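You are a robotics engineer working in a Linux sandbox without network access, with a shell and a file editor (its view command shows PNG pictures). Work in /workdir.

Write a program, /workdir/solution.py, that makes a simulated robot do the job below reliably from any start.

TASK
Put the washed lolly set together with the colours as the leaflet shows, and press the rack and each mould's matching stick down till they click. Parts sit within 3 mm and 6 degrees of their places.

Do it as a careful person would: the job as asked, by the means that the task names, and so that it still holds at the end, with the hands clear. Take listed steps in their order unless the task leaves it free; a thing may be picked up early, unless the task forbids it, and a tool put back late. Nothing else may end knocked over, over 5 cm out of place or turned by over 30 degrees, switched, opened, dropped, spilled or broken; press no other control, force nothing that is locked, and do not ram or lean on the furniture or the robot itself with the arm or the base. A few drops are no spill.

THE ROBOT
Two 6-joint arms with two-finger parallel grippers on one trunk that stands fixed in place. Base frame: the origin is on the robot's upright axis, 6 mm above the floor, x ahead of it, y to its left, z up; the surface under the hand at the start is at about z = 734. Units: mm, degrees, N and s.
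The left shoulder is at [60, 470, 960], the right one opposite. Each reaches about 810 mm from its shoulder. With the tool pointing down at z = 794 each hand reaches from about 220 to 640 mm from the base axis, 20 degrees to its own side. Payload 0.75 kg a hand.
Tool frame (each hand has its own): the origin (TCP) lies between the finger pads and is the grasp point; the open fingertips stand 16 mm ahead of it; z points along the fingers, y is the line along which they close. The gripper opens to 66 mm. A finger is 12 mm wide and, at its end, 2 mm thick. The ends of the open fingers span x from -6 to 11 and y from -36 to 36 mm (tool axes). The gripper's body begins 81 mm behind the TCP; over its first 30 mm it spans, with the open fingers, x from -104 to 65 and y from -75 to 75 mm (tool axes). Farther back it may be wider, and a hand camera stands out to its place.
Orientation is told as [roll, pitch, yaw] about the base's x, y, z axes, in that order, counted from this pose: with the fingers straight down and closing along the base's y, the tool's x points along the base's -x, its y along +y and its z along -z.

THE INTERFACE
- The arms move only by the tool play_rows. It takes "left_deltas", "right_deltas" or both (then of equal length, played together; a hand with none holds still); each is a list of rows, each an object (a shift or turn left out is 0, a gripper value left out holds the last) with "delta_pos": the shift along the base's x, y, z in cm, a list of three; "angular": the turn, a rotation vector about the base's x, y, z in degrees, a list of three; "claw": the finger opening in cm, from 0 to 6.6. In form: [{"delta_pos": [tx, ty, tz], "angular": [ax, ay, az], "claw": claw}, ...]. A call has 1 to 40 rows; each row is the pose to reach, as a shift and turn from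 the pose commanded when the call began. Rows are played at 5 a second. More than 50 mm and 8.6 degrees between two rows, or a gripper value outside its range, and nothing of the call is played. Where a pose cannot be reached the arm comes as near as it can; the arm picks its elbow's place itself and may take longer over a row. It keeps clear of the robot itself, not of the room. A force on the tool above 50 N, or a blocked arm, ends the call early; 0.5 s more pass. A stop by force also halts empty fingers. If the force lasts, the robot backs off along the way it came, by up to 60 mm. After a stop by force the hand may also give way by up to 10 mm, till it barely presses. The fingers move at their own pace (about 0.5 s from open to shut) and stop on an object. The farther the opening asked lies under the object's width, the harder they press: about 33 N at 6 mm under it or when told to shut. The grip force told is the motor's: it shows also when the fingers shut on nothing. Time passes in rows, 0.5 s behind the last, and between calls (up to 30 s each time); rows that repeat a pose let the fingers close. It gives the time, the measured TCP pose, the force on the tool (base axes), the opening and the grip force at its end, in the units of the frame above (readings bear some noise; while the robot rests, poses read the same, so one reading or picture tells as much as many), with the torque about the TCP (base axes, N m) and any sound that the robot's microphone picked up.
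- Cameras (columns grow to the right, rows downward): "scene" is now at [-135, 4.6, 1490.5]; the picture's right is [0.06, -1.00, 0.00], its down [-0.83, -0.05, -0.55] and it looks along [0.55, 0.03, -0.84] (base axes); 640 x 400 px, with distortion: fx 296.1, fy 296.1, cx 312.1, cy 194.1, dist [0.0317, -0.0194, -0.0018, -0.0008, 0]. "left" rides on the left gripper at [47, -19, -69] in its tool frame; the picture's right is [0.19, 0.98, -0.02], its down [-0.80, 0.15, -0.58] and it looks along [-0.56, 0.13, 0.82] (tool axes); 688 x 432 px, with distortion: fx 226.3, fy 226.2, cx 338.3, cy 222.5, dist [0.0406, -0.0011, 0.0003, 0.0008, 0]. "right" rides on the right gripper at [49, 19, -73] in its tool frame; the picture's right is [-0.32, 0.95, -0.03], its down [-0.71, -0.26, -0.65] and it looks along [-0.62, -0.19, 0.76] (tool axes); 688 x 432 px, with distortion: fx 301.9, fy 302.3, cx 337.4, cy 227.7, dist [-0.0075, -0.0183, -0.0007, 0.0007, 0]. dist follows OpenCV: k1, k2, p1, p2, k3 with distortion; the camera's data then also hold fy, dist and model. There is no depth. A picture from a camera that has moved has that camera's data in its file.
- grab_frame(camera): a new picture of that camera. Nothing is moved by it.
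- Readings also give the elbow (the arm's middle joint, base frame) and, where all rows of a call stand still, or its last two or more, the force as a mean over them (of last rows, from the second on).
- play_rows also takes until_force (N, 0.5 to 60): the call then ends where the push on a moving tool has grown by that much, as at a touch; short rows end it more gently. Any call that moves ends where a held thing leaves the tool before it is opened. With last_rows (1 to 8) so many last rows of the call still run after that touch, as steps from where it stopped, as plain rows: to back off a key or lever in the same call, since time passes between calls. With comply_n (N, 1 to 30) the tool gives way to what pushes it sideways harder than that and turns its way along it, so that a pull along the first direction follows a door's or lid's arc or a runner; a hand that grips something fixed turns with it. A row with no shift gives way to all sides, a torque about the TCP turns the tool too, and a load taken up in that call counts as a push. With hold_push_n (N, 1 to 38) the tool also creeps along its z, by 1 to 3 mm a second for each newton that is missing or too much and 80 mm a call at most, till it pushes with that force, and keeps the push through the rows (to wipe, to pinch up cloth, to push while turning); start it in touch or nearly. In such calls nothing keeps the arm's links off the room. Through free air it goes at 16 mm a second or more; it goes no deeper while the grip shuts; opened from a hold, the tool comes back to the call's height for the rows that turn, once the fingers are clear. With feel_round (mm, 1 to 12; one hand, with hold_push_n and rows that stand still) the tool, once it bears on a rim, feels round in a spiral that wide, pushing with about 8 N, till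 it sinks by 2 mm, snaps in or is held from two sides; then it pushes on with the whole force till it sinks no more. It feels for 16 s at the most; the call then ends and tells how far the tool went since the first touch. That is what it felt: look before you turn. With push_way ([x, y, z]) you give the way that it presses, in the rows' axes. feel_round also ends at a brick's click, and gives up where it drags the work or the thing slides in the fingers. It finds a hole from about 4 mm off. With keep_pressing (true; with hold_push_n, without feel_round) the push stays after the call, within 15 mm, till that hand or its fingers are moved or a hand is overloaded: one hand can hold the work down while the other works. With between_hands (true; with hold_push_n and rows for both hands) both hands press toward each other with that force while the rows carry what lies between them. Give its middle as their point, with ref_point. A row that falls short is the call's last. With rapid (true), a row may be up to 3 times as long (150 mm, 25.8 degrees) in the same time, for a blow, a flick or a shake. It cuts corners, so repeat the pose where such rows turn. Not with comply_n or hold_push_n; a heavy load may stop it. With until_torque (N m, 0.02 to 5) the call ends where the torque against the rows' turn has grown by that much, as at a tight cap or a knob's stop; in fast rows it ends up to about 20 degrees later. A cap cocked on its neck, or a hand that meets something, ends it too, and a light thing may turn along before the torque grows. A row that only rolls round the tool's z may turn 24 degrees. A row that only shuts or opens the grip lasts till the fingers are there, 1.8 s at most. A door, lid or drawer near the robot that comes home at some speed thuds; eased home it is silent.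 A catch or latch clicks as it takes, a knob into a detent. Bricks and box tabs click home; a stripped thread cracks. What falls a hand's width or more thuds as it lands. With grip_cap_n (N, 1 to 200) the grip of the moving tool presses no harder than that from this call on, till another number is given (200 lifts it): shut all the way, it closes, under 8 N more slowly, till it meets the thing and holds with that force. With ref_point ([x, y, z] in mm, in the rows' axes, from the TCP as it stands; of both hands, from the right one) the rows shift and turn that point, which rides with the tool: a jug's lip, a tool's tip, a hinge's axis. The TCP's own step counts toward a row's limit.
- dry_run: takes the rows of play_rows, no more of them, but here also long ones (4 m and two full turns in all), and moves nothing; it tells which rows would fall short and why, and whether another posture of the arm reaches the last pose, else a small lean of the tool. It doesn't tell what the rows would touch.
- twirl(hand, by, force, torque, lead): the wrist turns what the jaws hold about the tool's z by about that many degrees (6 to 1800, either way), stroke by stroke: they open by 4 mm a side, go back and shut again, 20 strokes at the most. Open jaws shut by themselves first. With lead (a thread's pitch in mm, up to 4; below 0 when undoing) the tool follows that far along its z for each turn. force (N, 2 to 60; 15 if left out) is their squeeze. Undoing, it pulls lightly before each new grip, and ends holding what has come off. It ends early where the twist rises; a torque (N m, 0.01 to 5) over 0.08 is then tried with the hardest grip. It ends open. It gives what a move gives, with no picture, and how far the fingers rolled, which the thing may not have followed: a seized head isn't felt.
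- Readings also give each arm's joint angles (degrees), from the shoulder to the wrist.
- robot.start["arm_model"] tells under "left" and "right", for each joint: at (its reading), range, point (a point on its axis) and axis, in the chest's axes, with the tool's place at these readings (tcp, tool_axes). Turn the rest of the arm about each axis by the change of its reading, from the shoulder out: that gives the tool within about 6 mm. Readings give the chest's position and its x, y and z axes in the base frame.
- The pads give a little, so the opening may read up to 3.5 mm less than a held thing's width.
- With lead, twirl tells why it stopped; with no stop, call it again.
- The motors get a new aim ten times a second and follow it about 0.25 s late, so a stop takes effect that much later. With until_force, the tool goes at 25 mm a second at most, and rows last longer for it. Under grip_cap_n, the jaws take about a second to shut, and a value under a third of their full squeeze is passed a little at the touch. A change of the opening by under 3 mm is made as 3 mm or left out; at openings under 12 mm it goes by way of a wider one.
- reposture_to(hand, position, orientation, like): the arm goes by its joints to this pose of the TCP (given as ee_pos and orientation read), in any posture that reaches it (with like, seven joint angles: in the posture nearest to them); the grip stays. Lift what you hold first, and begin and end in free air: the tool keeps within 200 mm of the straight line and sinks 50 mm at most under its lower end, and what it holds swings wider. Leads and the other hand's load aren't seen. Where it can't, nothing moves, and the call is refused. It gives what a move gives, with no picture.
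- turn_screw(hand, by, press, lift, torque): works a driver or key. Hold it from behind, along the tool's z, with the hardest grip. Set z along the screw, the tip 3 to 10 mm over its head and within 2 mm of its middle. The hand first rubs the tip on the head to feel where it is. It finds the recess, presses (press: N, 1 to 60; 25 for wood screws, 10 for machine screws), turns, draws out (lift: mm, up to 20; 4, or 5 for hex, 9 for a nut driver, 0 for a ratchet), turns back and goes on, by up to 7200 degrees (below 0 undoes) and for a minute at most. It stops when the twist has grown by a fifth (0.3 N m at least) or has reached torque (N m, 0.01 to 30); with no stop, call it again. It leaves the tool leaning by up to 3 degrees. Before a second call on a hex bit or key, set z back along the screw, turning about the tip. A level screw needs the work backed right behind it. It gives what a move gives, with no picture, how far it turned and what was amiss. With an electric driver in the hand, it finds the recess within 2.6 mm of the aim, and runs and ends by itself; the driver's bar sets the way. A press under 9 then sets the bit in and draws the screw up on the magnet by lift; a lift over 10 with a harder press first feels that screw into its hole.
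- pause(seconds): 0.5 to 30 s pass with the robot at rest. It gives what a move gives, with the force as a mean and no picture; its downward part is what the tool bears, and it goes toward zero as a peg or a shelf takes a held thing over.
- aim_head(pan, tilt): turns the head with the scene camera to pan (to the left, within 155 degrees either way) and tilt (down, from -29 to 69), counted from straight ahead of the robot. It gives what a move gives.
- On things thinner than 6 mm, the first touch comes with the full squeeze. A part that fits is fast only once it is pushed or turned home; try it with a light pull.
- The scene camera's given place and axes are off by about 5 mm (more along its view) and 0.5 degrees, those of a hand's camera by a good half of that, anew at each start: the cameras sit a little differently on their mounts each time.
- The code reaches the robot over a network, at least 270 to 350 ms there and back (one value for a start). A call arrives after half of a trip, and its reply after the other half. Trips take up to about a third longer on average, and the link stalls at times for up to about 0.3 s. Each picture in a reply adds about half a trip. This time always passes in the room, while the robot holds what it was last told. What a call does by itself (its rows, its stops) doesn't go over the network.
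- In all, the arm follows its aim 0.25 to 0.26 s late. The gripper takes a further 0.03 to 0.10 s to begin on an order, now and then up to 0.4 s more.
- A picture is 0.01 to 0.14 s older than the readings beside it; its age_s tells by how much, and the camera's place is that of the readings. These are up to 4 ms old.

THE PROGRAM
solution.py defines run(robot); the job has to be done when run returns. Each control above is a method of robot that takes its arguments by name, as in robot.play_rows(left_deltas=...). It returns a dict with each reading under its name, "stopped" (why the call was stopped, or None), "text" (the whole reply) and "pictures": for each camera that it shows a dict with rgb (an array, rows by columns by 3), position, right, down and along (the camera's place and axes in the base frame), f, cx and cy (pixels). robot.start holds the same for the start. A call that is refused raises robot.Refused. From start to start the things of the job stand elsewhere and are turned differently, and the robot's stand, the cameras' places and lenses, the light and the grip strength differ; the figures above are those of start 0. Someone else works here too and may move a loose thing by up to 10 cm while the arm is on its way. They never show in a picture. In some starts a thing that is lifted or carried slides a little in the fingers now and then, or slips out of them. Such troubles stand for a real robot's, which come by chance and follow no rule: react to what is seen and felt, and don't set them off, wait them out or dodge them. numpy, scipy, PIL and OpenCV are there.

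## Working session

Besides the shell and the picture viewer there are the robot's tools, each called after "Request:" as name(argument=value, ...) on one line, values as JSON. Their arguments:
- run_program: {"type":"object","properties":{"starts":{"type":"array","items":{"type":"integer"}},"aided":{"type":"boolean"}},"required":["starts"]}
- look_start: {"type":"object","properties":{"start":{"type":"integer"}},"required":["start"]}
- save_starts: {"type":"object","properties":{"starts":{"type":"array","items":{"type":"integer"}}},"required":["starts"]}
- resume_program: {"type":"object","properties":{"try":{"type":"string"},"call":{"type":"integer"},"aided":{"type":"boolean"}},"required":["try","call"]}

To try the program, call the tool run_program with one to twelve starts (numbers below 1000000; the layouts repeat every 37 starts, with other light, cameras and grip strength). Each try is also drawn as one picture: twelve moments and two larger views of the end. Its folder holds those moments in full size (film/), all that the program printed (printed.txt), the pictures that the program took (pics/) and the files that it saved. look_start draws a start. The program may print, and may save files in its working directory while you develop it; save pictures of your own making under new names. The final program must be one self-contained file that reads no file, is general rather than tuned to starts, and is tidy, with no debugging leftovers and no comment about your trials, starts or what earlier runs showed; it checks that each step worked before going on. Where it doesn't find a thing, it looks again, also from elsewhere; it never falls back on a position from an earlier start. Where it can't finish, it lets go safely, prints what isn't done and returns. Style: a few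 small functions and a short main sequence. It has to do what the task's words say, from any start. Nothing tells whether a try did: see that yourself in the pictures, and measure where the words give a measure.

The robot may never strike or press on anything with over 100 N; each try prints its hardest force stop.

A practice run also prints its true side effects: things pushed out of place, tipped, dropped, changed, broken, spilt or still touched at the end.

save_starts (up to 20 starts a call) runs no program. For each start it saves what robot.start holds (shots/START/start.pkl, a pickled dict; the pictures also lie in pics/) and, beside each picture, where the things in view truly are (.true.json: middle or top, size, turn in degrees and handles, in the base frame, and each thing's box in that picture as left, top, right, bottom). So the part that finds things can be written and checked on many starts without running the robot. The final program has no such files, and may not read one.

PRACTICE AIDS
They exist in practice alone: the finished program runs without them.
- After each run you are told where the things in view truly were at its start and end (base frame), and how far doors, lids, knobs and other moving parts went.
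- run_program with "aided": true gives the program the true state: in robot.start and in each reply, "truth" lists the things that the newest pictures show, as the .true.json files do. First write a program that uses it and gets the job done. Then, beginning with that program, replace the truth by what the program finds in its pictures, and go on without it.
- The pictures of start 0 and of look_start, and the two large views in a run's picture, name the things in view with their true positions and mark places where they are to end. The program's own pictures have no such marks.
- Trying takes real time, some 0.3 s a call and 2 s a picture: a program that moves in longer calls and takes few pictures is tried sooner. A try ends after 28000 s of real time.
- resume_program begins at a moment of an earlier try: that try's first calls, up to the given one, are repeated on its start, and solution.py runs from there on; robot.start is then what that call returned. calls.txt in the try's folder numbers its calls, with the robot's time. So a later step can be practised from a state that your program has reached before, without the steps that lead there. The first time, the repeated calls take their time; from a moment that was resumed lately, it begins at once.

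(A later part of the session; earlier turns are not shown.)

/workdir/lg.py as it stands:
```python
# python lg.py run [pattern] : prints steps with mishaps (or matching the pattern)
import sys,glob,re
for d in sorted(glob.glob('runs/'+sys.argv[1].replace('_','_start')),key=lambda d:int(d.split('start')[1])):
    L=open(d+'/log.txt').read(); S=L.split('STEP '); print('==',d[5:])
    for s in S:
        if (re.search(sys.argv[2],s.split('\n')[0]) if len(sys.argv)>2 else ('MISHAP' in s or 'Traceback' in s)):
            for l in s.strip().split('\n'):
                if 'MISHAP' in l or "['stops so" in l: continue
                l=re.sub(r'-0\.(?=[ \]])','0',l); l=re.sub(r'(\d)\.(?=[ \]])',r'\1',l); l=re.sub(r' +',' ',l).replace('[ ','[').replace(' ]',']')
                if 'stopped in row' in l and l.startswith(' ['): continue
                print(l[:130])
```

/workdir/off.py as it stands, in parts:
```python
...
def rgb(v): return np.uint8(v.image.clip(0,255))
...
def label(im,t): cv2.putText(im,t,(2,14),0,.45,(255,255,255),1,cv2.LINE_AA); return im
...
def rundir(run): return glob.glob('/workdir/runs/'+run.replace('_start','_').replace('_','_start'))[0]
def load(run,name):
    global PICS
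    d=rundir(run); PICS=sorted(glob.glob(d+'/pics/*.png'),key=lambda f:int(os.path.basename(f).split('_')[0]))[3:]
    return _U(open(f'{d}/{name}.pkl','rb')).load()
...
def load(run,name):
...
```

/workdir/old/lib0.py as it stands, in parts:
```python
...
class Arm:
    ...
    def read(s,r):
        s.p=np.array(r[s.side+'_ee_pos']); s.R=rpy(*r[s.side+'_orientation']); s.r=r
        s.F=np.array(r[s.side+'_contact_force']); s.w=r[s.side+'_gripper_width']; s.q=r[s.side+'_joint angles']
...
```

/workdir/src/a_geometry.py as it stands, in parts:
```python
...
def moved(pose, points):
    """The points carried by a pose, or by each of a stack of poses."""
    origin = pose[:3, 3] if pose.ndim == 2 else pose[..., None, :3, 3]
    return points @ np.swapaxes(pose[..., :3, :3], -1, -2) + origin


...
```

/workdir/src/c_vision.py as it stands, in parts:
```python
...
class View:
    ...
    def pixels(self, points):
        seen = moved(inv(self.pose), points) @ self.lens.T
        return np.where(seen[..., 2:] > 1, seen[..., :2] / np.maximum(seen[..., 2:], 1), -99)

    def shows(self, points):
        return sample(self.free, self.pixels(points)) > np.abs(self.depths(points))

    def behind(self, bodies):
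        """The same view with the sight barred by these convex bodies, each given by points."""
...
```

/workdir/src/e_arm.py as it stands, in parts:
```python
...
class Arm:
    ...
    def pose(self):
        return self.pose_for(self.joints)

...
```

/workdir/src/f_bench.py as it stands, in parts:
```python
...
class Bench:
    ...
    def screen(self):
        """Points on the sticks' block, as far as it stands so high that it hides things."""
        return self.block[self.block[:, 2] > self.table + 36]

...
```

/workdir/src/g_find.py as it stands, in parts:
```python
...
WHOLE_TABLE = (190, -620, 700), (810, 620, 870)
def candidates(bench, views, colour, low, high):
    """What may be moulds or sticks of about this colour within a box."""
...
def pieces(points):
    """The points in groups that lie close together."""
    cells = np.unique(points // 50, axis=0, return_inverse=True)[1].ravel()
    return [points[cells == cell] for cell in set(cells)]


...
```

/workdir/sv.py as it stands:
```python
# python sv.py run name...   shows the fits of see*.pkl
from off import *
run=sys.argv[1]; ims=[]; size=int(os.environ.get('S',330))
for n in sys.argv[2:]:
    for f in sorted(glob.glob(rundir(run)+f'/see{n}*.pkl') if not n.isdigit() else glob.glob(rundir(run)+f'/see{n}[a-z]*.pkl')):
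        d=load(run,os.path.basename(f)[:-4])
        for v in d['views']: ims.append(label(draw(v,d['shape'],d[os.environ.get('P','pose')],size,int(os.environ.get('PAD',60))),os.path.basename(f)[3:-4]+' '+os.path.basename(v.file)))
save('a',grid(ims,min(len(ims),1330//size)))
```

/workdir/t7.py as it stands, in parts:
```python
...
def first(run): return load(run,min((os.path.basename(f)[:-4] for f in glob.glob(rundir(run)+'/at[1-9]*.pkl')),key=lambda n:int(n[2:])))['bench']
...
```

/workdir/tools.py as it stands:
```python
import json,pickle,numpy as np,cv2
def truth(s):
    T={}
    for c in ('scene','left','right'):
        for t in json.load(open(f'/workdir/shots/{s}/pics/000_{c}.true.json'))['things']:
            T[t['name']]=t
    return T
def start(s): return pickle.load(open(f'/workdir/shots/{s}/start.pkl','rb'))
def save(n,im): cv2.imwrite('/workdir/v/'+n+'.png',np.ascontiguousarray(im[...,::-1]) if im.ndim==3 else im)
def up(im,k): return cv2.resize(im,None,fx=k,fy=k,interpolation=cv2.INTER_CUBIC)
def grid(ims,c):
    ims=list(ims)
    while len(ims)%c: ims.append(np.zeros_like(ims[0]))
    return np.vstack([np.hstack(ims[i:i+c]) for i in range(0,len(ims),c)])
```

```bash
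cd /workdir && python cj.py 030_9 510 534 | cut -c1-150; grep -n "thud" runs/030_start14/log.txt; grep "^STEP\|drag\|ROUTE" runs/030_start14/log.txt | head -40 | tr '\n' ';'
```

```text
510 l 2 p [350 -33 896] q [ 61.4  51.6  39.3  -3.8  86.8 147.5] trail [-0.   3.5 -0.9  0.2  0.5  0.2] F [ 11 -21   2] 9.9
511 l 5 p [349 -32 865] q [ 61.4  52.2  44.1  -3.7  81.6 147.1] trail [ 0.4  0.4  0.1 -0.1 -0.2  0.5] F [ 2 -5  4] 9.9
512 l 2 p [350 -30 859] q [ 61.1  52.7  44.2  -3.7  81.5 147. ] trail [ 0.2  0.9  0.2 -0.1 -0.1  0.4] F [-9 15 -1] 9.9
513 l 2 p [351 -33 864] q [ 61.1  52.8  43.3  -3.5  81.8 146.7] trail [-0.1  1.   0.5  0.1  0.1  0.1] F [-6 10  0] 9.9
514 l 4 p [351 -33 855] q [ 61.1  52.8  44.9  -3.5  79.7 146.6] trail [-0.2  0.5 -0.5  0.5  0.1 -0.5] F [ 4 -8  9] 9.9
515 l 2 p [351 -33 855] q [ 61.1  52.8  44.9  -3.5  79.7 146.6] trail [-0.1  0.5 -0.5  0.3  0.2 -0.2] F [ 1 -3  7] 9.9
516 l 2 p [351 -34 852] q [ 61.2  52.9  45.2  -3.5  79.3 146.7] trail [-0.1  0.2 -0.5  0.3 -0.1 -0.3] F [ 4 -6  9] 9.9
517 l 2 p [350 -33 850] q [ 61.2  53.1  45.3  -3.7  79.4 147.2] trail [-0.   0.1 -0.5  0.1 -0.5  0.1] F [1 0 6] 9.9
518 l 2 p [349 -30 842] q [ 61.2  53.8  45.5  -3.8  79.7 147.1] trail [-0.   0.6 -0.4  0.  -0.1  0.3] F [-1  4  3] 9.9
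519 l 2 p [350 -32 843] q [ 61.3  54.3  44.3  -3.8  80.2 146.8] trail [-0.   1.1  0.1 -0.2  0.1  0. ] F [-3  6  1] 9.9
520 l 2 p [350 -32 843] q [ 61.3  54.3  44.3  -3.8  80.2 146.8] trail [-0.   1.1  0.7 -0.2 -0.5 -0.2] F [-5 11 -1] 9.9
521 l 3 p [350 -33 845] q [ 61.1  53.4  45.7  -3.3  78.7 147. ] trail [ 0.1  3.3 -0.6  0.2  0.5 -0.2] F [ 10 -19  -1] 9.9
522 l 2 p [350 -32 843] q [ 61.1  53.1  46.5  -3.3  78.  147.1] trail [ 0.1  2.5  0.   0.1 -0.2 -0.1] F [  8 -15  -1] 9.9
523 l 2 p [350 -32 843] q [ 61.   52.9  46.9  -3.2  77.7 147. ] trail [ 0.   1.8  0.1  0.1 -0.5 -0.2] F [ 4 -9  2] 9.9
524 l 2 p [349 -30 843] q [ 61.1  52.9  47.   -3.3  78.2 147.4] trail [ 0.1  1.3 -0.1 -0.  -0.1  0.2] F [-1  3  0] 9.9
525 l 2 p [349 -30 842] q [ 61.   53.   47.   -3.1  78.2 147.3] trail [ 0.   1.  -0.4  0.1 -0.1  0.1] F [ 1 -2  3] 9.9
526 l 2 p [348 -30 840] q [ 61.   52.8  47.6  -3.1  77.6 147.3] trail [ 0.   0.3 -0.1  0.1 -0.7  0. ] F [-2  4  3] 9.9
527 l 2 p [348 -29 840] q [ 61.   52.9  47.4  -3.   78.1 147.1] trail [ 0.  -0.1 -0.5  0.2 -0.2 -0.1] F [  4 -10   9] 9.9
528 l 2 p [348 -29 840] q [ 61.   53.   47.4  -3.   78.1 147.1] trail [ 0.  -0.5 -0.9  0.1 -0.3 -0.1] F [ 5 -9 13] 9.9
529 l 2 p [348 -29 839] q [ 61.   53.   47.5  -2.9  77.9 147.2] trail [ 0.  -1.  -1.1  0.1 -0.5 -0. ] F [-1  5 15] 9.9
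530 l 2 p [348 -29 839] q [ 61.   53.   47.5  -2.9  77.9 147.2] trail [ 0.  -1.5 -1.4  0.1 -0.5 -0. ] F [ 10 -16  20] 9.9
531 l 2 p [348 -29 838] q [ 61.   52.9  47.7  -2.9  77.6 147.2] trail [ 0.  -2.  -1.4  0.1 -0.8 -0. ] F [ 11 -18  22] 9.9
532 l 2 p [349 -30 841] q [ 61.1  52.9  47.2  -3.2  77.9 147.3] trail [ 0.1  2.8  1.   0.2 -0.3  0.1] F [ 0  0 -4] 9.9
533 l 2 p [350 -30 843] q [ 61.1  52.8  47.2  -3.3  77.8 147.3] trail [ 0.1  2.7  1.   0.1 -0.4  0.1] F [-2  5 -5] 20.8 heard: snap
534 l 7 p [351 -31 913] q [ 60.9  50.4  38.2  -3.   88.5 147.4] trail [ 0.1  3.2 -0.2  0.   0.2 -0.2] F [-2  5 -5] 20.8
35:   [173 t371.8] None ['heard: thud']
STEP look_at_everything 0 0.0;STEP set_aside orange stick 100 188.9;STEP seat_rack rack 114 252.4;STEP draw_near rack 145 304.5; drag [595.2 -65. ] [350. -80.] 2 2 ['orange stick'];STEP set_aside orange stick 145 304.5;STEP press_home rack 181 386.6;STEP draw_near rack 191 410.9;STEP put_in blue mould 197 421.4;STEP put_in purple mould 220 483.9;STEP put_in yellow mould 240 538.5;STEP draw_near rack 265 601.7; drag [352.6 -80.5] [370.  20.] 2 0 ['yellow stick'];STEP set_aside yellow stick 265 601.7;STEP put_in red mould 298 671.5;STEP put_in orange mould 320 731.1;STEP put_in green mould 340 773.8;STEP draw_near rack 388 874.8;STEP put_in purple stick 388 874.8;  ROUTE right 0.21 405;STEP put_in green stick 453 1012.4;STEP put_in red stick 492 1091.2;  ROUTE right 0.4 536;  ROUTE left 0.4 552;STEP draw_near rack 602 1321.7;STEP put_in blue stick 609 1340.4;STEP put_in yellow stick 654 1422.6;STEP put_in orange stick 699 1507.3;STEP put_in red stick 823 1751.7;STEP put_in orange stick 829 1764.4;STEP put_in orange stick 949 2000.3;  ROUTE left 0.4 1048;STEP withdraw 1064 2250.5;
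```

```bash
cd /workdir && cat > t30.py <<'E'
from off import *
out=[]
for run in ('030_14','030_15','030_12'):
  for f in sorted(glob.glob(rundir(run)+'/see*mould.pkl')):
    d=load(run,os.path.basename(f)[:-4]); P=d['pose']
    for v in d['views']:
        e=moved(inv(P),v.pose[:3,3])-(0,0,69.7); 
        # depth seen at the cavity's centre
        dep=min(19.4*e[2]/abs(e[0]),13*e[2]/abs(e[1]))
        if e[2]>0 and v.shows(moved(P,np.array([[0,0,69.7]])))[0]: out.append((min(dep,70)/norm(e),dep,norm(e),v,P,run,f))
  out=sorted(out,key=lambda o:-o[0])[:8]
ims=[]
for _,dep,dist,v,P,run,f in out:
    c=v.pixels(moved(P,np.array([0,0,69.7]))); k=330/(60*v.lens[0,0]/dist)
    A=np.array([[k,0,165-k*c[0]],[0,k,165-k*c[1]]]); im=cv2.warpAffine(rgb(v),A,(330,330),flags=cv2.INTER_CUBIC)
    im=np.uint8(255*(im/255.)**.6); ims.append(label(im,f'{run} {dep:.0f} {dist:.0f}'))
cv2.imwrite('v/a.png',np.vstack([np.hstack(ims[:4]),np.hstack(ims[4:8])])[...,::-1])
E
OMP_NUM_THREADS=1 python t30.py
```

```text
(no output)
```

View /workdir/v/a.png

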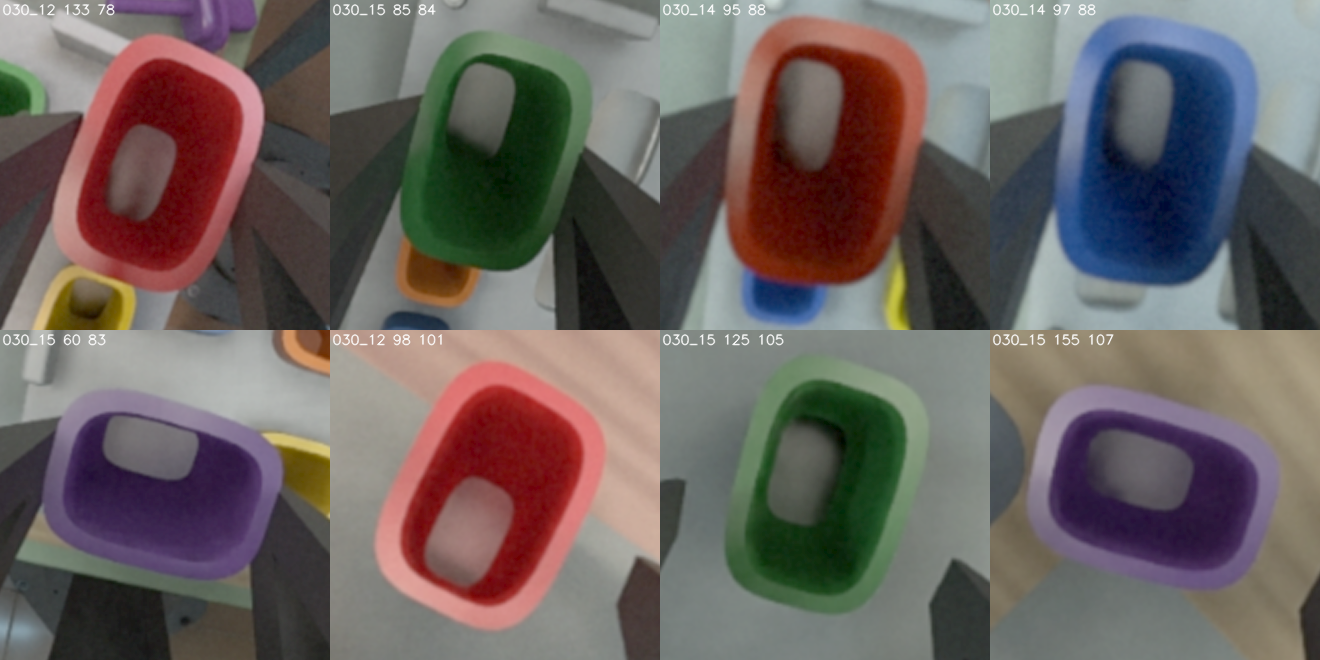

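```bash
cd /workdir && cat > t31.py <<'E'
import glob,re,numpy as np
np.set_printoptions(precision=1,suppress=True,linewidth=200)
num=lambda l:np.array([float(x) for x in re.findall(r'-?\d+\.?\d*',l[l.index('['):])])
R=[]
for d in glob.glob('runs/030*'):
    for s in open(d+'/log.txt').read().split('STEP '):
        L=s.split('\n'); g=lambda p:next((l for l in L if l.startswith(p)),None)
        if g('  in ') and g('SEATED') and g('  pressed'):
            i,p,S=num(g('  in ')),num(g('  pressed')),num(g('SEATED')); k=L.index(g('  in '))
            sh=[l for l in L[:k] if l.startswith('  shut')][-1].split()
            R.append((i[2],f"{d[14:]:>2} {sh[1][0]} in {i[:3]}{i[3:6]} F{i[8]:.0f} down {num(g('  down'))[[0,1,2,8]] if g('  down') else ''} pr{g('  pressed')[10]}{p[:3]} S{S[:6]}"))
R.sort()
for _,l in R[:14]+R[-22:]: print(re.sub(r' +',' ',l).replace('[ ','[').replace(' ]',']'))
E
python t31.py
```

```text
11 r in [-0.7 -1.2 8.6][-0.1 -0.1 0.3] F4 down [0.6 -1. 3.1 11.4] prT[1.9 -1. 0.4] S[0.8 -0.7 -0.1 0.2 -0.3 0.6]
11 l in [-1.3 0.6 10.2][0.2 -0.1 -0.2] F3 down [-1.3 -1.4 7.8 0.6] prT[0.7 1.2 1.2] S[2.1 1.8 0.7 -0.3 0.1 -0.3]
14 l in [-0.6 -2.2 11.3][-0. 0.1 0.1] F3 down [-2.8 -1.6 3.8 3.6] prT[-1.8 -1.5 -0.5] S[-1.3 -0.8 0.2 -0.2 -0.3 -0.1]
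10 l in [0. -0.7 11.4][0.3 -0.1 0.] F4 down [1.1 -0.7 2.6 7.] prT[0.6 -0.7 1.9] S[1.3 -0.6 1.9 0.1 -0.1 -0.1]
10 l in [0.5 -0.4 11.6][-0. -0. -0.3] F4 down [0.4 -0.2 1.7 4.] prT[1. 0.2 0.7] S[1.3 -0. 0.8 0. -0.1 -0.7]
10 l in [0.9 -1.7 11.6][0. 0.1 -0.1] F4 down [1. 0.3 4.8 3.1] prT[-1.2 -0.9 0.5] S[-1. -0.9 0.4 0.2 0.4 -0.3]
12 l in [-0.1 -0.6 11.6][-0.1 -0.2 -0.1] F5 down [0.2 -0.9 2.2 5.7] prT[-1. -0.9 -0.4] S[-0.2 -0.5 0.1 0.2 0.1 0.3]
11 l in [-0.2 -0.1 11.7][0.2 -0.1 0.1] F3 down [0.1 -0.6 2. 5.6] prT[-0.4 -1. 0.3] S[-0.2 -0.8 -0. -0. -0.1 -0.3]
13 r in [1.2 0.2 11.8][-0. 0. -0.] F3 down [-1.6 0.8 4.6 4.] prT[-0.2 0.2 -0.] S[-0.8 0.4 0.5 0.2 0. -0.5]
11 l in [0.7 -0.5 12.][-0.1 0. 0.] F3 down [0.4 0.4 2.3 5.6] prT[-0.4 0.1 0.9] S[-0.7 0.4 0.6 -0.1 -0.1 -0.3]
10 l in [-0.7 0.9 12.1][-0.2 -0.2 -0.3] F3 down [0.9 -0.5 2. 4.4] prT[0.7 -0.4 0.7] S[0.6 -0.3 1.2 0.1 -0.3 -0.3]
12 r in [-0.9 0.4 12.1][0.1 0.2 -0.1] F3 down [-1.3 0.6 3.4 3.9] prT[-0.9 0.5 0.5] S[-0.5 0.4 0.9 0.1 0.4 -0.5]
10 l in [0.5 -0.4 12.2][0.1 -0.1 0.1] F3 down [-0.1 -0.2 2.1 4.] prT[0.2 -0.3 0.7] S[-0.3 -0.1 0.5 -0.1 0.1 -0.9]
13 l in [0.2 -0.4 12.3][-0.1 0.2 0.2] F3 down [0.6 -0.4 1.4 5.1] prT[0.8 0.2 0.4] S[0.8 -0.5 0.5 -0.1 0. -0.5]
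26 l in [0.8 -0.3 15.7][-0.1 -0.1 0.] F4 down [-0.2 -0.8 2.7 4.9] prT[-0.4 -0.7 0.1] S[-1.2 -0.5 0.4 -0.2 0. -0.2]
12 l in [1.7 0.5 15.8][0.2 -0.3 0.1] F11 down [-1.4 0.6 1.6 14.1] prT[-1.4 0.8 0.1] S[-1.4 -0.3 0. -0.1 0.3 -0.2]
26 l in [-0.7 1.4 16.5][0.4 0.3 0.1] F8 down [-1.4 1.6 3.3 9.4] prT[-0.9 0.8 1.5] S[-1.5 0.7 1.5 0.4 -0.1 0.3]
26 l in [1.2 0.2 16.6][-0.2 -0.3 0.2] F5 down [-0.8 0.3 2.6 6.4] prT[-0.3 0.8 0.5] S[0.1 0.7 0.6 -0.1 0.2 -0.1]
31 l in [1.5 0.6 16.6][0.2 -0.3 -0.1] F5 down [0.8 0. 2.6 15.1] prT[0.3 0.2 1.6] S[-0.4 0.3 1.6 -0.2 -0.3 -0.8]
26 l in [0.3 0.2 16.8][0.1 0. -0.3] F8 down [-0.8 0.9 1.5 9.] prT[-0.8 0.9 1.5] S[0.4 0.2 2.3 -0. 0.2 0.3]
11 l in [1.4 1. 17.][-0.1 -0.4 0.4] F6 down [0.5 -0.1 3.4 7.3] prT[-0.6 -0.1 -0.3] S[-0.6 -0.2 -0.3 0. -0.1 -0.4]
13 l in [0.2 0.8 17.1][-0.1 -0.1 0.1] F3 down [2.1 1.3 5.4 -0.3] prT[-1.4 -0.9 0.9] S[-0.2 -0.7 0.7 -0.2 0.2 0.1]
12 l in [-1.1 -0.4 17.5][-0.1 0.3 -0.1] F8 down [0.5 -0.5 1.9 10.2] prT[0.8 -0.3 0.2] S[0.6 0.3 0.6 -0.2 -0.1 0.2]
 9 l in [1.5 1.2 18.1][0.2 -0.7 -0.3] F9 down [0.8 0.2 8. -1.4] prF[-1.7 -1.7 4.5] S[-0.6 -2. 0.6 0.2 0. -1.4]
10 l in [1.2 1.5 18.4][0.4 -0.5 0.2] F-0 down [-0.3 -0.4 3.2 4.6] prT[-0.2 -0.3 1.9] S[-0.8 -0.6 1.9 -0.1 0.2 -0.1]
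15 l in [-1.1 0.1 18.6][-0. 0.3 0.] F10 down [-0. -0. 3.1 11.5] prT[-0. 0. 0.5] S[0.4 0.1 1.1 0.1 -0.2 -0.]
12 r in [0.9 -0.4 19.][-0.1 -0.3 -0.1] F10 down [0.2 -0.2 2.2 11.3] prT[-0.3 -0.3 0.2] S[-0.9 -0.2 -0.2 0.2 -0.2 -0.3]
31 l in [2.4 0.4 20.4][0.2 -0.5 -0.] F13 down prF[2.7 0.6 20.3] S[2. 0.1 2.9 0.7 0.4 -0.9]
31 l in [1.6 0.8 20.7][0.5 -0.7 -0.1] F15 down [-0.6 -0.3 0.9 14.1] prT[-0.6 -0.3 0.9] S[-0.7 -0.4 1.2 -0.2 0.6 -0.4]
26 l in [-0.6 1.9 20.8][0.3 0.5 -0.3] F10 down [-0.5 1.2 6. 1.] prT[1.2 -2.7 5.1] S[-0.6 0.9 1.3 0.2 0. 0.2]
15 l in [-1. -0.6 21.1][-0.3 0.6 0.3] F15 down prF[-1.5 -0.7 18.8] S[-1.8 0.2 2.1 0.3 0.4 -0.9]
31 l in [-1.7 -0.7 21.1][-0.5 0.6 -0.1] F14 down prF[-2. -0.6 12.1] S[1.9 2.7 3.6 -0.3 0.8 0.7]
14 l in [-1.3 -0.9 21.7][-0.3 0.2 0.1] F16 down [-0.1 -0.2 3.5 12.5] prT[1. 0.5 -0.5] S[0.9 0.7 0. 0.2 -0.2 0.1]
15 l in [1.2 0.3 22.5][0.2 -0.6 0.3] F11 down [0.6 -0.1 4.4 14.4] prT[-0.1 0.2 0.7] S[-0.2 -0.9 0.6 0.1 -0.1 -0.6]
14 l in [-1.6 -0.9 22.9][-0.4 0.7 0.] F14 down prF[-2.1 -1.2 20.4] S[1.7 -0.8 3.3 0.5 0.4 -1.]
14 r in [2.5 -0.8 23.5][-0.1 -0.6 -0.2] F11 down prF[3.4 -1.2 21.7] S[1.2 0.2 4.2 0.5 -4. 1.3]
```

```bash
cd /workdir && sed -n 1,42p runs/030_start14/log.txt | cut -c1-220; python cj.py 030_14 106 114 | cut -c1-150; python cj.py 030_14 155 174 | cut -c1-150
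```

```text
STEP look_at_everything 0 0.0
CAL [14, 13] 0 [0.7 0.8 1.1 2.1 1.3 0.6] [-1.5 -3.2 -3.7  0.4  0.7]
block [np.float64(0.95), np.float64(0.49), np.float64(0.4)]
other [('mould', 107, 0.57), ('mould', 103, 0.56), ('mould', 108, 0.45)]
[('stand', 0.84), ('rack', 1.0), ('red mould', 0.89), ('orange mould', 0.93), ('yellow mould', 0.86), ('green mould', 0.68), ('blue mould', 0.91), ('purple mould', 0.85), ('red stick', 0.82), ('orange stick', 0.9), ('yel
leaflet Counter({('green', 'blue', 'red', 'purple', 'yellow', 'orange'): 15})
STEP set_aside orange stick 100 188.9
 pick orange stick right 12.7 1705 [   0.2   -0.2   -1.   355.6 -197.2  766.3]
  see orange stick 1 1.0 [ 0.  -0.  -0.1  0.  -0.1  0. ] 102
  see orange stick 1 0.99 [-0.2  0.   0.1  0.  -0.1  0. ] 104
  shut right orange stick 6.6 7.7 0 [ 0.4  0.4 -1.3 -0.4  0.1  0. ] 108 235.8
STEP seat_rack rack 114 252.4
 pick rack right 11.6 12 [   0.2   -0.    -1.   400.6 -158.6  758.7]
  see rack 1 0.97 [-0.1  0.1 -0.  -0.   0.   0. ] 116
  see rack 1 0.98 [-0.   0.1 -0.  -0.   0.  -0. ] 118
  shut right rack 7.3 7.0 0 [-0.8  0.5  0.2  0.1  0.1 -0.1] 122 270.2
  see stand 2 0.9 [ 0.6  0.1 -0.  -0.   0.  -0. ] 127
  see rack 2 0.96 [-0.3  0.4 -0.4 -0.   0.2  0.2] 127
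  see stand 2 0.94 [-0.1  0.  -0.   0.   0.  -0.1] 134
  see rack 2 0.98 [-0.  -0.2 -0.7 -0.   0.2 -0. ] 134
  see rack 2 0.96 [ 0.2  0.2  0.8 -0.1 -0.3  0. ] 141
  rack [-0.3  0.4  1.2  0.  -0.2 -0. ] [-16.3 -10.6   4.6]
  see rack 2 0.97 [ 0.5 -0.7  1.4 -0.1 -0.  -0. ] 145
STEP draw_near rack 145 304.5
 drag [595.2 -65. ] [350. -80.] 2 2 ['orange stick']
STEP set_aside orange stick 145 304.5
  search orange stick [ 330.1 -200.2  764.3] 3 0.92 [   0.9   -0.    -0.4  330.2 -199.8  752.1] 151
 pick orange stick right 10.0 1704 [  -0.1   -0.2   -1.   308.  -198.3  771. ]
  see orange stick 1 0.98 [-0.1  0.  -0.  -0.  -0.   0. ] 153
  see orange stick 1 0.98 [-0.  -0.1 -0.2  0.   0.2 -0.1] 155
  shut right orange stick 6.6 7.7 0 [-1.1  0.4  0.2  0.1  0.1 -0.1] 157 337.9
  see rack 1 0.99 [-0.1  0.2  0.  -0.   0.  -0. ] 165
  see rack 1 0.98 [ 0.1 -0.  -0.   0.  -0.   0. ] 167
  shut right rack 7.3 7.0 0 [-0.7 -0.1 -1.2 -0.2 -0.   0.2] 172 365.7
   [173 t371.8] None ['heard: thud']
  search rack [351.7 -80.4 814.3] 3 0.94 [  0.    0.    1.  353.7 -80.3 795.8] 181
STEP press_home rack 181 386.6
  see rack 1 0.98 [-0.2 -0.   0.  -0.   0.  -0. ] 184
   [189 t407.6] None ['heard: snap']
  press_home rack True
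STEP draw_near rack 191 410.9
  search rack [353.7 -80.2 814.3] 3 0.96 [  0.    0.    1.  353.4 -80.1 795.2] 197
106 r 2 p [ 356 -204  765] q [ 49.9  30.9 109.1 -23.9  43.7 -36.6] trail [ 0.3  0.4 -0.1  0.1  0.3  0.1] F [-2 -2  3] 20.7
107 r 2 p [ 358 -203  765] q [ 50.   31.  109.2 -24.5  43.  -36.2] trail [ 0.1  0.4 -0.  -0.2  0.2  0.4] F [3 2 3] 20.7
108 r 2 p [ 358 -203  764] q [ 50.   30.9 109.3 -24.6  42.8 -36.1] trail [ 0.1  0.4  0.1 -0.3 -0.   0.5] F [2 2 5] 6.6
109 r 7 p [ 355 -202  824] q [ 50.2  22.8 108.5 -20.8  51.2 -41.3] trail [ 0.2  2.3  1.  -0.3 -0.2  0.5] F [ 0 -1 -6] 6.6
110 r 25 p [ 312 -199  840] q [42.6 29.3 95.3  8.5 78.5 35.1] trail [ 0.3  0.3  0.8 -0.3 -0.5 -0.3] F [-8 -6  1] 6.6
111 r 6 p [ 309 -201  781] q [42.6 36.2 96.9  9.  70.5 34.7] trail [-0.1  0.1  0.3 -0.  -0.4 -0. ] F [3 2 3] 6.6
112 r 4 p [ 310 -201  770] q [42.6 37.9 96.3  8.9 69.9 34.6] trail [-0.2  0.4  0.8  0.2  0.   0.1] F [-6 -8  3] 6.6
113 r 2 p [ 310 -200  770] q [42.6 37.9 96.4  9.  69.8 34.5] trail [-0.2  0.4  0.9  0.3 -0.  -0. ] F [-3 -1  0] 16.5
114 r 7 p [ 332 -191  827] q [41.6 34.8 88.6  8.1 81.  35.1] trail [ 0.1  2.3  0.9  0.1 -0.  -0.2] F [-2 -1 -5] 16.5
156 r 4 p [ 307 -202  772] q [ 47.5  30.2 107.5  -0.4  53.8  43.5] trail [-0.3  0.   0.1 -0.  -0.  -0.3] F [4 3 3] 21.1
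157 r 2 p [ 307 -202  772] q [ 47.5  30.2 107.5  -0.4  53.8  43.5] trail [-0.3  0.   0.1 -0.  -0.  -0.3] F [1 2 2] 6.6
158 r 7 p [ 306 -201  830] q [ 47.5  22.9 105.7  -0.1  63.3  43.3] trail [-0.2  2.4  0.6  0.1 -0.  -0.1] F [-1 -1 -6] 6.6
159 r 12 p [ 334 -164  842] q [44.5 27.6 94.8  8.1 68.2 80.6] trail [ 0.2  0.4  0.7 -0.   0.1 -0.4] F [-8 -7  0] 6.6
160 r 6 p [ 335 -165  783] q [44.4 34.2 96.7  8.6 59.5 79.8] trail [ 0.2  0.2  0.1 -0.1  0.1 -0.1] F [0 1 3] 6.6
161 r 4 p [ 337 -165  773] q [44.1 35.8 96.3  8.9 58.3 79.6] trail [ 0.1  0.4  0.7 -0.1 -0.   0.1] F [-7 -6  3] 6.6
162 r 2 p [ 337 -164  773] q [44.1 35.8 96.3  9.  58.4 79.5] trail [0.  0.4 0.7 0.1 0.  0. ] F [-2 -1  1] 16.5
163 r 7 p [ 348 -163  830] q [43.2 30.6 92.4  8.4 67.6 80.2] trail [ 0.2  2.4  1.2  0.3 -0.4 -0.1] F [-2 -1 -5] 16.5
164 r 13 p [ 577 -173  878] q [32.5 47.4 51.6 -8.3 70.  34.7] trail [0.3 0.6 0.6 0.1 0.2 0.4] F [-13  -8   0] 20.5
166 r 5 p [ 588 -174  846] q [31.7 51.  51.1 -8.3 66.2 34.4] trail [ 0.2  0.7  0.4 -0.3  0.6  0.4] F [-12  -6   1] 20.5
168 r 4 p [ 593 -175  820] q [31.3 54.3 49.8 -7.8 64.6 34.2] trail [0.1 0.8 0.4 0.  0.7 0.2] F [-16  -8   2] 20.5
169 r 2 p [ 593 -175  820] q [31.3 54.3 49.8 -7.8 64.6 33.8] trail [-0.2  0.8  0.5  0.3  0.2 -0.1] F [-3 -2  1] 20.5
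170 r 2 p [ 595 -175  820] q [31.3 54.3 49.8 -8.  64.2 34. ] trail [-0.3  0.8  0.6  0.2 -0.2 -0.2] F [4 2 1] 20.5
171 r 2 p [ 593 -174  819] q [31.5 54.2 50.  -8.2 64.3 34.2] trail [-0.2  0.7  0.8 -0.  -0.2  0. ] F [-12  -8   0] 20.5
172 r 2 p [ 593 -174  819] q [31.5 54.3 49.9 -8.3 64.4 34.3] trail [-0.1  0.8  0.7 -0.1 -0.1  0.1] F [-16  -8  -1] 7.3
173 r 26 p [ 349 -189  820] q [ 49.8  19.7 114.4 -18.4  38.9  64.5] trail [-0.3  2.2 -0.   0.   0.3  0.2] F [ 8  7 -5] 7.3 heard: thud
174 r 2 p [ 349 -189  820] q [ 49.8  19.7 114.4 -18.5  38.9  64.6] trail [-0.3  2.2 -0.   0.   0.3  0.3] F [0 2 0] 18.3
```

View /workdir/runs/030_start14/film.png

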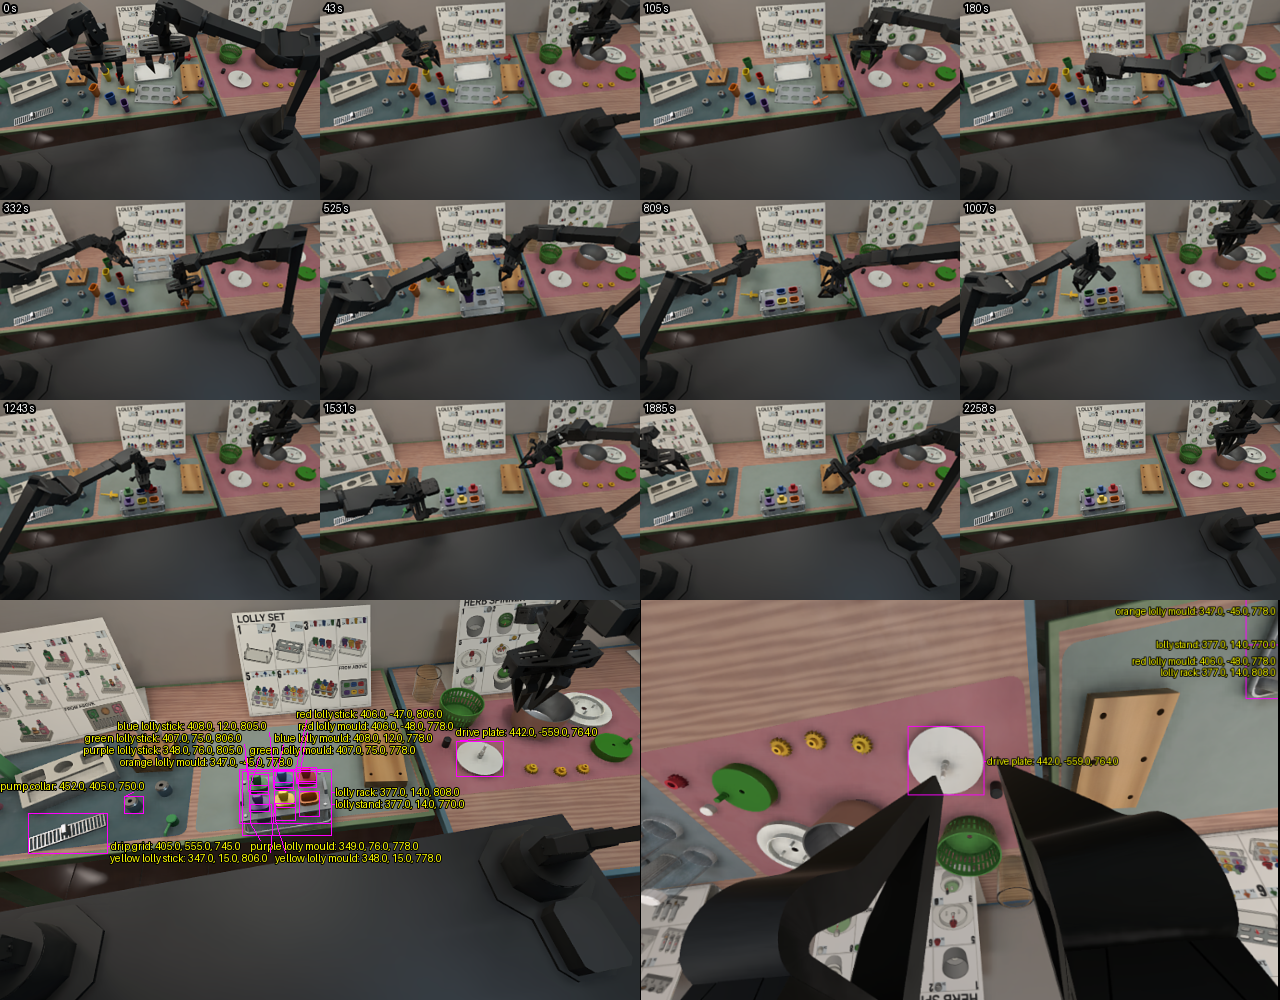

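```bash
cd /workdir && python cj.py 030_14 714 728 | cut -c1-150; python cj.py 030_14 740 744 | cut -c1-150; python cj.py 030_14 757 761 | cut -c1-150; python lg.py 030_11 | cut -c1-110 | grep -v "^ see\|^ in \|^ down" | head -60
```

```text
714 l 23 p [298 328 984] q [ 19.3  -3.6 112.1  16.3  87.9   3.4] trail [-0.7  1.   6.2 -0.6 -6.  -2.4] F [-5  1 -5] 66.0
716 l 7 p [362 224 987] q [31.4 15.3 86.2 15.4 92.  19.7] trail [-0.4 -0.2  6.7 -0.5 -5.8 -1.6] F [-9  6 -4] 66.0
718 l 8 p [368 358 970] q [ 11.7  -2.7 111.9  14.4  72.6   0.9] trail [-0.6  2.7  4.7 -0.  -5.3 -1.7] F [ 9 -2  1] 66.0
720 l 6 p [410 267 967] q [22.1  8.  99.7 17.7 68.9  5.5] trail [-0.6  0.8  6.1 -0.  -5.5 -2.1] F [-6  3  0] 66.0
722 l 7 p [400 374 924] q [  5.7  -6.4 129.6  29.5  38.6 -22.5] trail [-1.1  4.   3.8  3.6 -4.9 -5.6] F [ 9 -2 -1] 66.0
724 l 6 p [440 296 905] q [ 14.8   4.3 125.3  50.   27.7 -38.2] trail [-1.2  3.   4.2  7.9 -3.9 -9.6] F [-8  3  1] 66.0
726 l 9 p [451 400 985] q [  6.   -5.  114.2  11.4  47.7  -2.5] trail [-0.7  0.6  6.1  0.8 -6.1 -2.2] F [-8  1 -4] 66.0
728 l 6 p [478 314 996] q [ 12.7   2.1 105.7  24.2  47.8 -10.1] trail [-0.8  0.5  6.   1.6 -5.2 -3. ] F [-8  2 -3] 66.0
740 l 7 p [402  64 981] q [42.7 41.1 44.6 19.8 98.1 29.3] trail [-0.4 -2.7 15.5 -1.4 -9.  -3.6] F [-1  2 -3] 66.0
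742 l 6 p [381 131 986] q [39.  30.1 63.2 17.8 98.  27.1] trail [-0.1  0.8  8.3 -0.8 -6.5 -2.2] F [ 7 -5 -1] 66.0
743 l 2 p [381 131 986] q [39.  30.1 63.2 17.8 98.  27.1] trail [-0.1  0.8  8.3 -0.8 -6.5 -2.2] F [ 6 -5  0] 66.0
744 r 2 p [ 306 -107  968] q [ 59.   13.1  91.1  -7.4  70.  119.9] trail [-0.4  0.5  0.6  0.7 -0.2 -0.3] F [-6 -9 -4] 66.0
757 r 24 p [ 273 -245  966] q [ 29.9 -19.8 136.2  38.4  46.2  30.7] trail [ 0.   1.5  0.8 -0.3  0.2  0.1] F [ 2 -1 -5] 66.0
759 l 11 p [329 326 992] q [ 19.6   0.8 104.4  13.1  90.1  11.1] trail [-0.4  1.8  5.3 -0.6 -5.2 -1.6] F [ 9 -4  2] 66.0
760 l 2 p [329 326 992] q [ 19.6   0.9 104.4  13.1  90.2  11.1] trail [-0.4  1.8  5.2 -0.6 -5.1 -1.6] F [10 -4  2] 66.0
761 r 2 p [ 273 -245  966] q [ 29.9 -19.8 136.2  38.4  46.2  30.7] trail [ 0.   1.5  0.8 -0.3  0.1  0.1] F [ 2 -2 -5] 66.0
== 030_start11
put_in green stick 528 1211.7
 search green stick [638.3 -301.8 761] 3 0.57 [-0.9 0.2 -0.4 639 -301.7 748] 598
 search green stick [312.3 -36.5 811] 3 0.0 None 605
 search green stick [438.3 -468 761] 3 0.0 None 611
the green stick can't be found
 search green stick [638.3 -301.7 761] 3 0.38 [-0.9 0.2 -0.4 639.3 -302.3 746.8] 683
 search green stick [312.2 -37.3 811] 3 0.0 None 689
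 search green stick [435 -465.9 761] 3 0.0 None 695
the green stick can't be found
 search green stick [311.9 -37.8 811] 3 0.0 None 768
 search green stick [431.7 -465.3 761] 3 0.0 None 774
 search green stick [532.3 -537.7 761] 1 0.0 None 776
the green stick can't be found
 search green stick [433.9 -466.9 761] 3 0.0 None 848
 search green stick [526.7 -540 761] 1 0.0 None 850
the green stick can't be found
put_in green stick 852 1925.4
 search green stick [426.3 -472.6 761] 3 0.0 None 922
 search green stick [458.4 -469.3 761] 3 0.0 None 928
 search green stick [534.1 -534.3 761] 1 0.0 None 930
the green stick can't be found
 search green stick [638.3 -301.9 761] 3 0.59 [-0.9 0.2 -0.4 638.8 -301.6 748] 1002
 pick green stick right 68.1 1741 [0.5 -0.2 -0.8 650.3 -303.5 763.9]
 shut right green stick 6.4 7.5 0 [0 1.4 0 -0.4 -0.1 0.1] 1010 2261.2
 meet 15.2 6 [-0.5 0.9 0.1]
 ROUTE right 0.21 1011
 shut left green stick 10.6 11.7 0 [0.2 0.8 -0.7 -0.2 0 0.1] 1020 2292.8
 ROUTE left 0.4 1022
 [1038 t2341.4] None ['heard: snap']
 pressed True [-0.6 -0.1 -0.3 -0.1 -0.2 0.2] [0.7 0 9.3]
SEATED green stick [-0.6 -0.2 -0.3 0 -0.1 -0.4] 1043 2347.3
```

```bash
cd /workdir && grep -h "out of reach, appr" runs/0*/log.txt | cut -c1-330 | tail -3; sed -n 2,6p runs/030_start11/log.txt | cut -c1-420; grep -n "see green stick" runs/030_start11/log.txt | cut -c1-100; python sv.py 030_11 598 683 1002 1004
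```

```text
   [6 t319.4] None ["right hand out of reach, approached as far as the arm can: row 1 (row 1: the arm would meet the robot's body; short by 16.0 mm and 4.0 degrees)"]
   [523 t1143.4] None ['right hand out of reach, approached as far as the arm can: row 1 (row 1: joint 2 at its end (1 is at the shoulder); short by 10.0 mm and 1.0 degrees)']
   [531 t1172.6] None ["left hand out of reach, approached as far as the arm can: row 1 (row 1: the arm can't take that pose from this posture; short by 0.0 mm and 3.0 degrees)"]
CAL [13, 10] 0 [0.6 0.7 1.  1.4 1.2 0.5] [ 5.4 -9.5 -7.  -0.7 -2.1]
block [np.float64(0.9), np.float64(0.46), np.float64(0.42)]
other []
[('stand', 0.84), ('rack', 1.0), ('red mould', 0.95), ('orange mould', 0.9), ('yellow mould', 0.95), ('green mould', 0.64), ('blue mould', 0.86), ('purple mould', 0.8), ('red stick', 0.73), ('orange stick', 0.93), ('yellow stick', 0.84), ('green stick', 0.0), ('blue stick', 0.85), ('purple stick', 0.84)]
leaflet Counter({('purple', 'yellow', 'red', 'orange', 'blue', 'green'): 18})
227:  see green stick 1 0.65 [ 0.1 -0.1 -0.1  0.1  0.2 -0.1] 1004
228:  see green stick 1 0.68 [-0.  -0.3 -0.8  0.1  0.3 -0.1] 1006
232:  see green stick 2 0.95 [ -0.2   1.4  -0.1   1.   -0.3 -12.7] 1016
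233:  see green stick 3 0.87 [-0.1 -0.1  0.1  0.2 -0.1 -2.2] 1018
237:  see green stick 2 0.58 [-0.3 -0.  -0.3  0.3  0.4  0.9] 1028
243:  see green stick 2 0.7 [-0.1 -0.4 -0.   0.1  0.1 -0.5] 1043
```

View /workdir/v/a.png

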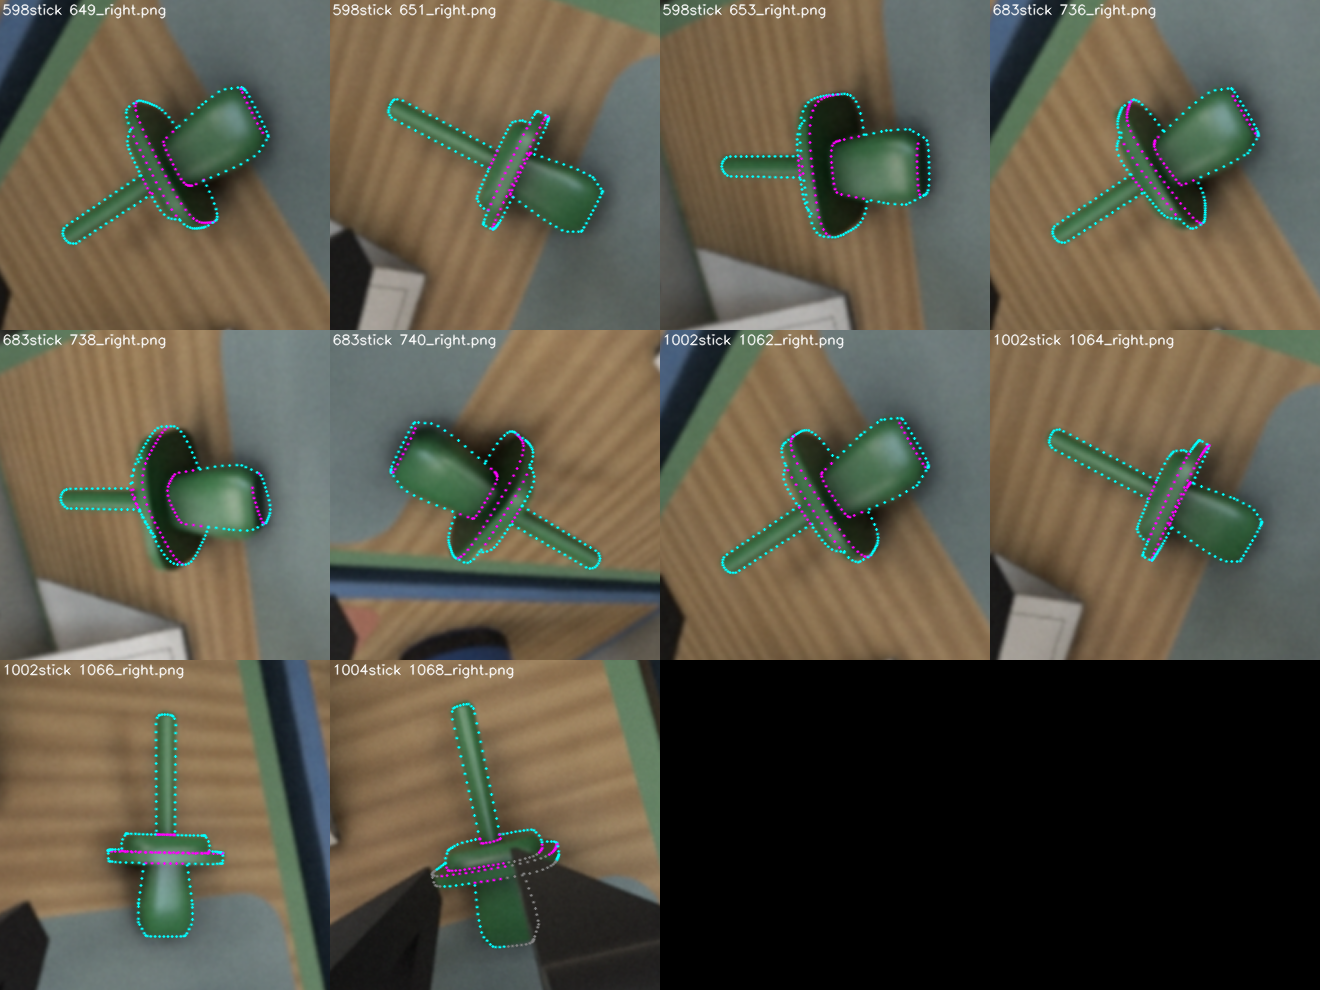

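```bash
cd /workdir && cat > t32.py <<'E'
from off import *
from t7 import first
for run in sys.argv[1:]:
    b=first(run); V=load(run,'look')['views']
    for v in V: v.free=v.behind(pieces(b.screen())).free
    o=[run]
    for col in ((120,24,.25,.45),(118,34,.25,.45),(115,42,.25,.45)):
        C=list(candidates(b,V,col,*WHOLE_TABLE))
        o.append(' '.join(f"{p.kind.name[0]}{p.match:.2f}/{p.colour[0]:.0f}" for p in sorted(C,key=lambda p:-p.match)[:4]).ljust(39))
    print(' | '.join(o),flush=True)
E
export OMP_NUM_THREADS=1; (python t32.py 030_11 030_14 030_9 030_8 030_10 030_12 030_15 029_35 > /tmp/a.txt 2>&1 & python t32.py 030_13 030_26 030_31 029_1 029_22 029_34 029_5 029_6 029_7 > /tmp/b.txt 2>&1; wait; cat /tmp/a.txt /tmp/b.txt)
```

```text
030_11 | m0.64/116                               | m0.76/116 m0.40/95                      | m0.83/116 m0.45/89 m0.39/98 m0.38/100  
030_14 | s0.87/121 m0.68/123 m0.57/107 m0.56/103 | s0.87/121 m0.80/123 m0.51/102           | s0.87/121 m0.83/123 m0.49/98           
030_9 | m0.87/127 s0.71/118 m0.45/104 m0.39/110 | m0.87/127 s0.74/117 m0.57/149 m0.43/99  | m0.87/127 m0.59/149 m0.50/100 m0.45/106
030_8 | m0.72/128 s0.68/117 m0.42/110 m0.41/109 | m0.80/128 s0.77/116 m0.40/109 m0.39/102 | m0.84/128 s0.75/114 m0.41/100 m0.40/100
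030_10 | m0.88/123 s0.86/124 m0.42/119           | m0.90/123 s0.87/124 s0.66/104 m0.58/100 | m0.91/123 s0.87/123 s0.66/103 m0.60/97 
030_12 | m0.82/118 s0.67/118 m0.46/103 m0.44/105 | m0.88/118 s0.70/120 m0.67/99 s0.56/102  | m0.90/118 s0.73/120 m0.66/100 m0.47/97 
030_15 | m0.94/120 s0.87/126 m0.40/106           | m0.94/120 s0.88/126 s0.45/101 m0.42/99  | m0.94/120 s0.87/126 m0.45/96 m0.39/103 
029_35 | m0.71/121 s0.45/122 m0.43/104 m0.42/101 | m0.77/121 s0.51/121 m0.47/100 m0.41/99  | m0.80/120 s0.51/122 m0.44/98 m0.42/101 
030_13 | m0.90/122 s0.89/118                     | m0.90/122 s0.89/119 m0.41/106 m0.38/106 | m0.92/122 s0.90/119 s0.37/105          
030_26 | s0.97/123 m0.72/112 s0.44/101 m0.41/106 | s0.97/123 m0.81/112                     | s0.97/123 m0.84/112                    
030_31 | m0.88/126 s0.75/118 m0.37/107 s0.35/107 | m0.91/126 s0.80/118 s0.42/104 m0.39/105 | m0.91/126 s0.82/118 m0.40/104 m0.39/105
029_1 | m0.85/124 s0.71/112 m0.41/119           | m0.88/124 s0.78/111                     | m0.88/124 s0.80/110                    
029_22 | m0.85/116 s0.84/117 m0.48/105 m0.43/104 | m0.87/116 s0.83/117 s0.47/97 m0.47/102  | m0.87/116 s0.85/117 s0.47/94           
029_34 | m0.91/123 s0.78/117 m0.50/115           | m0.92/123 s0.84/118                     | m0.91/123 s0.85/118                    
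029_5 | s0.84/122 m0.83/124                     | s0.89/122 m0.89/124                     | s0.91/122 m0.90/124                    
029_6 | m0.92/131 s0.75/121 m0.36/98            | m0.94/131 s0.78/121 m0.48/96            | m0.94/131 s0.80/121 m0.42/96 m0.41/95  
029_7 | m0.78/120 s0.74/120 m0.42/118           | m0.92/119 s0.75/120 m0.44/100           | m0.93/119 s0.76/120 s0.50/92 s0.39/95  
```

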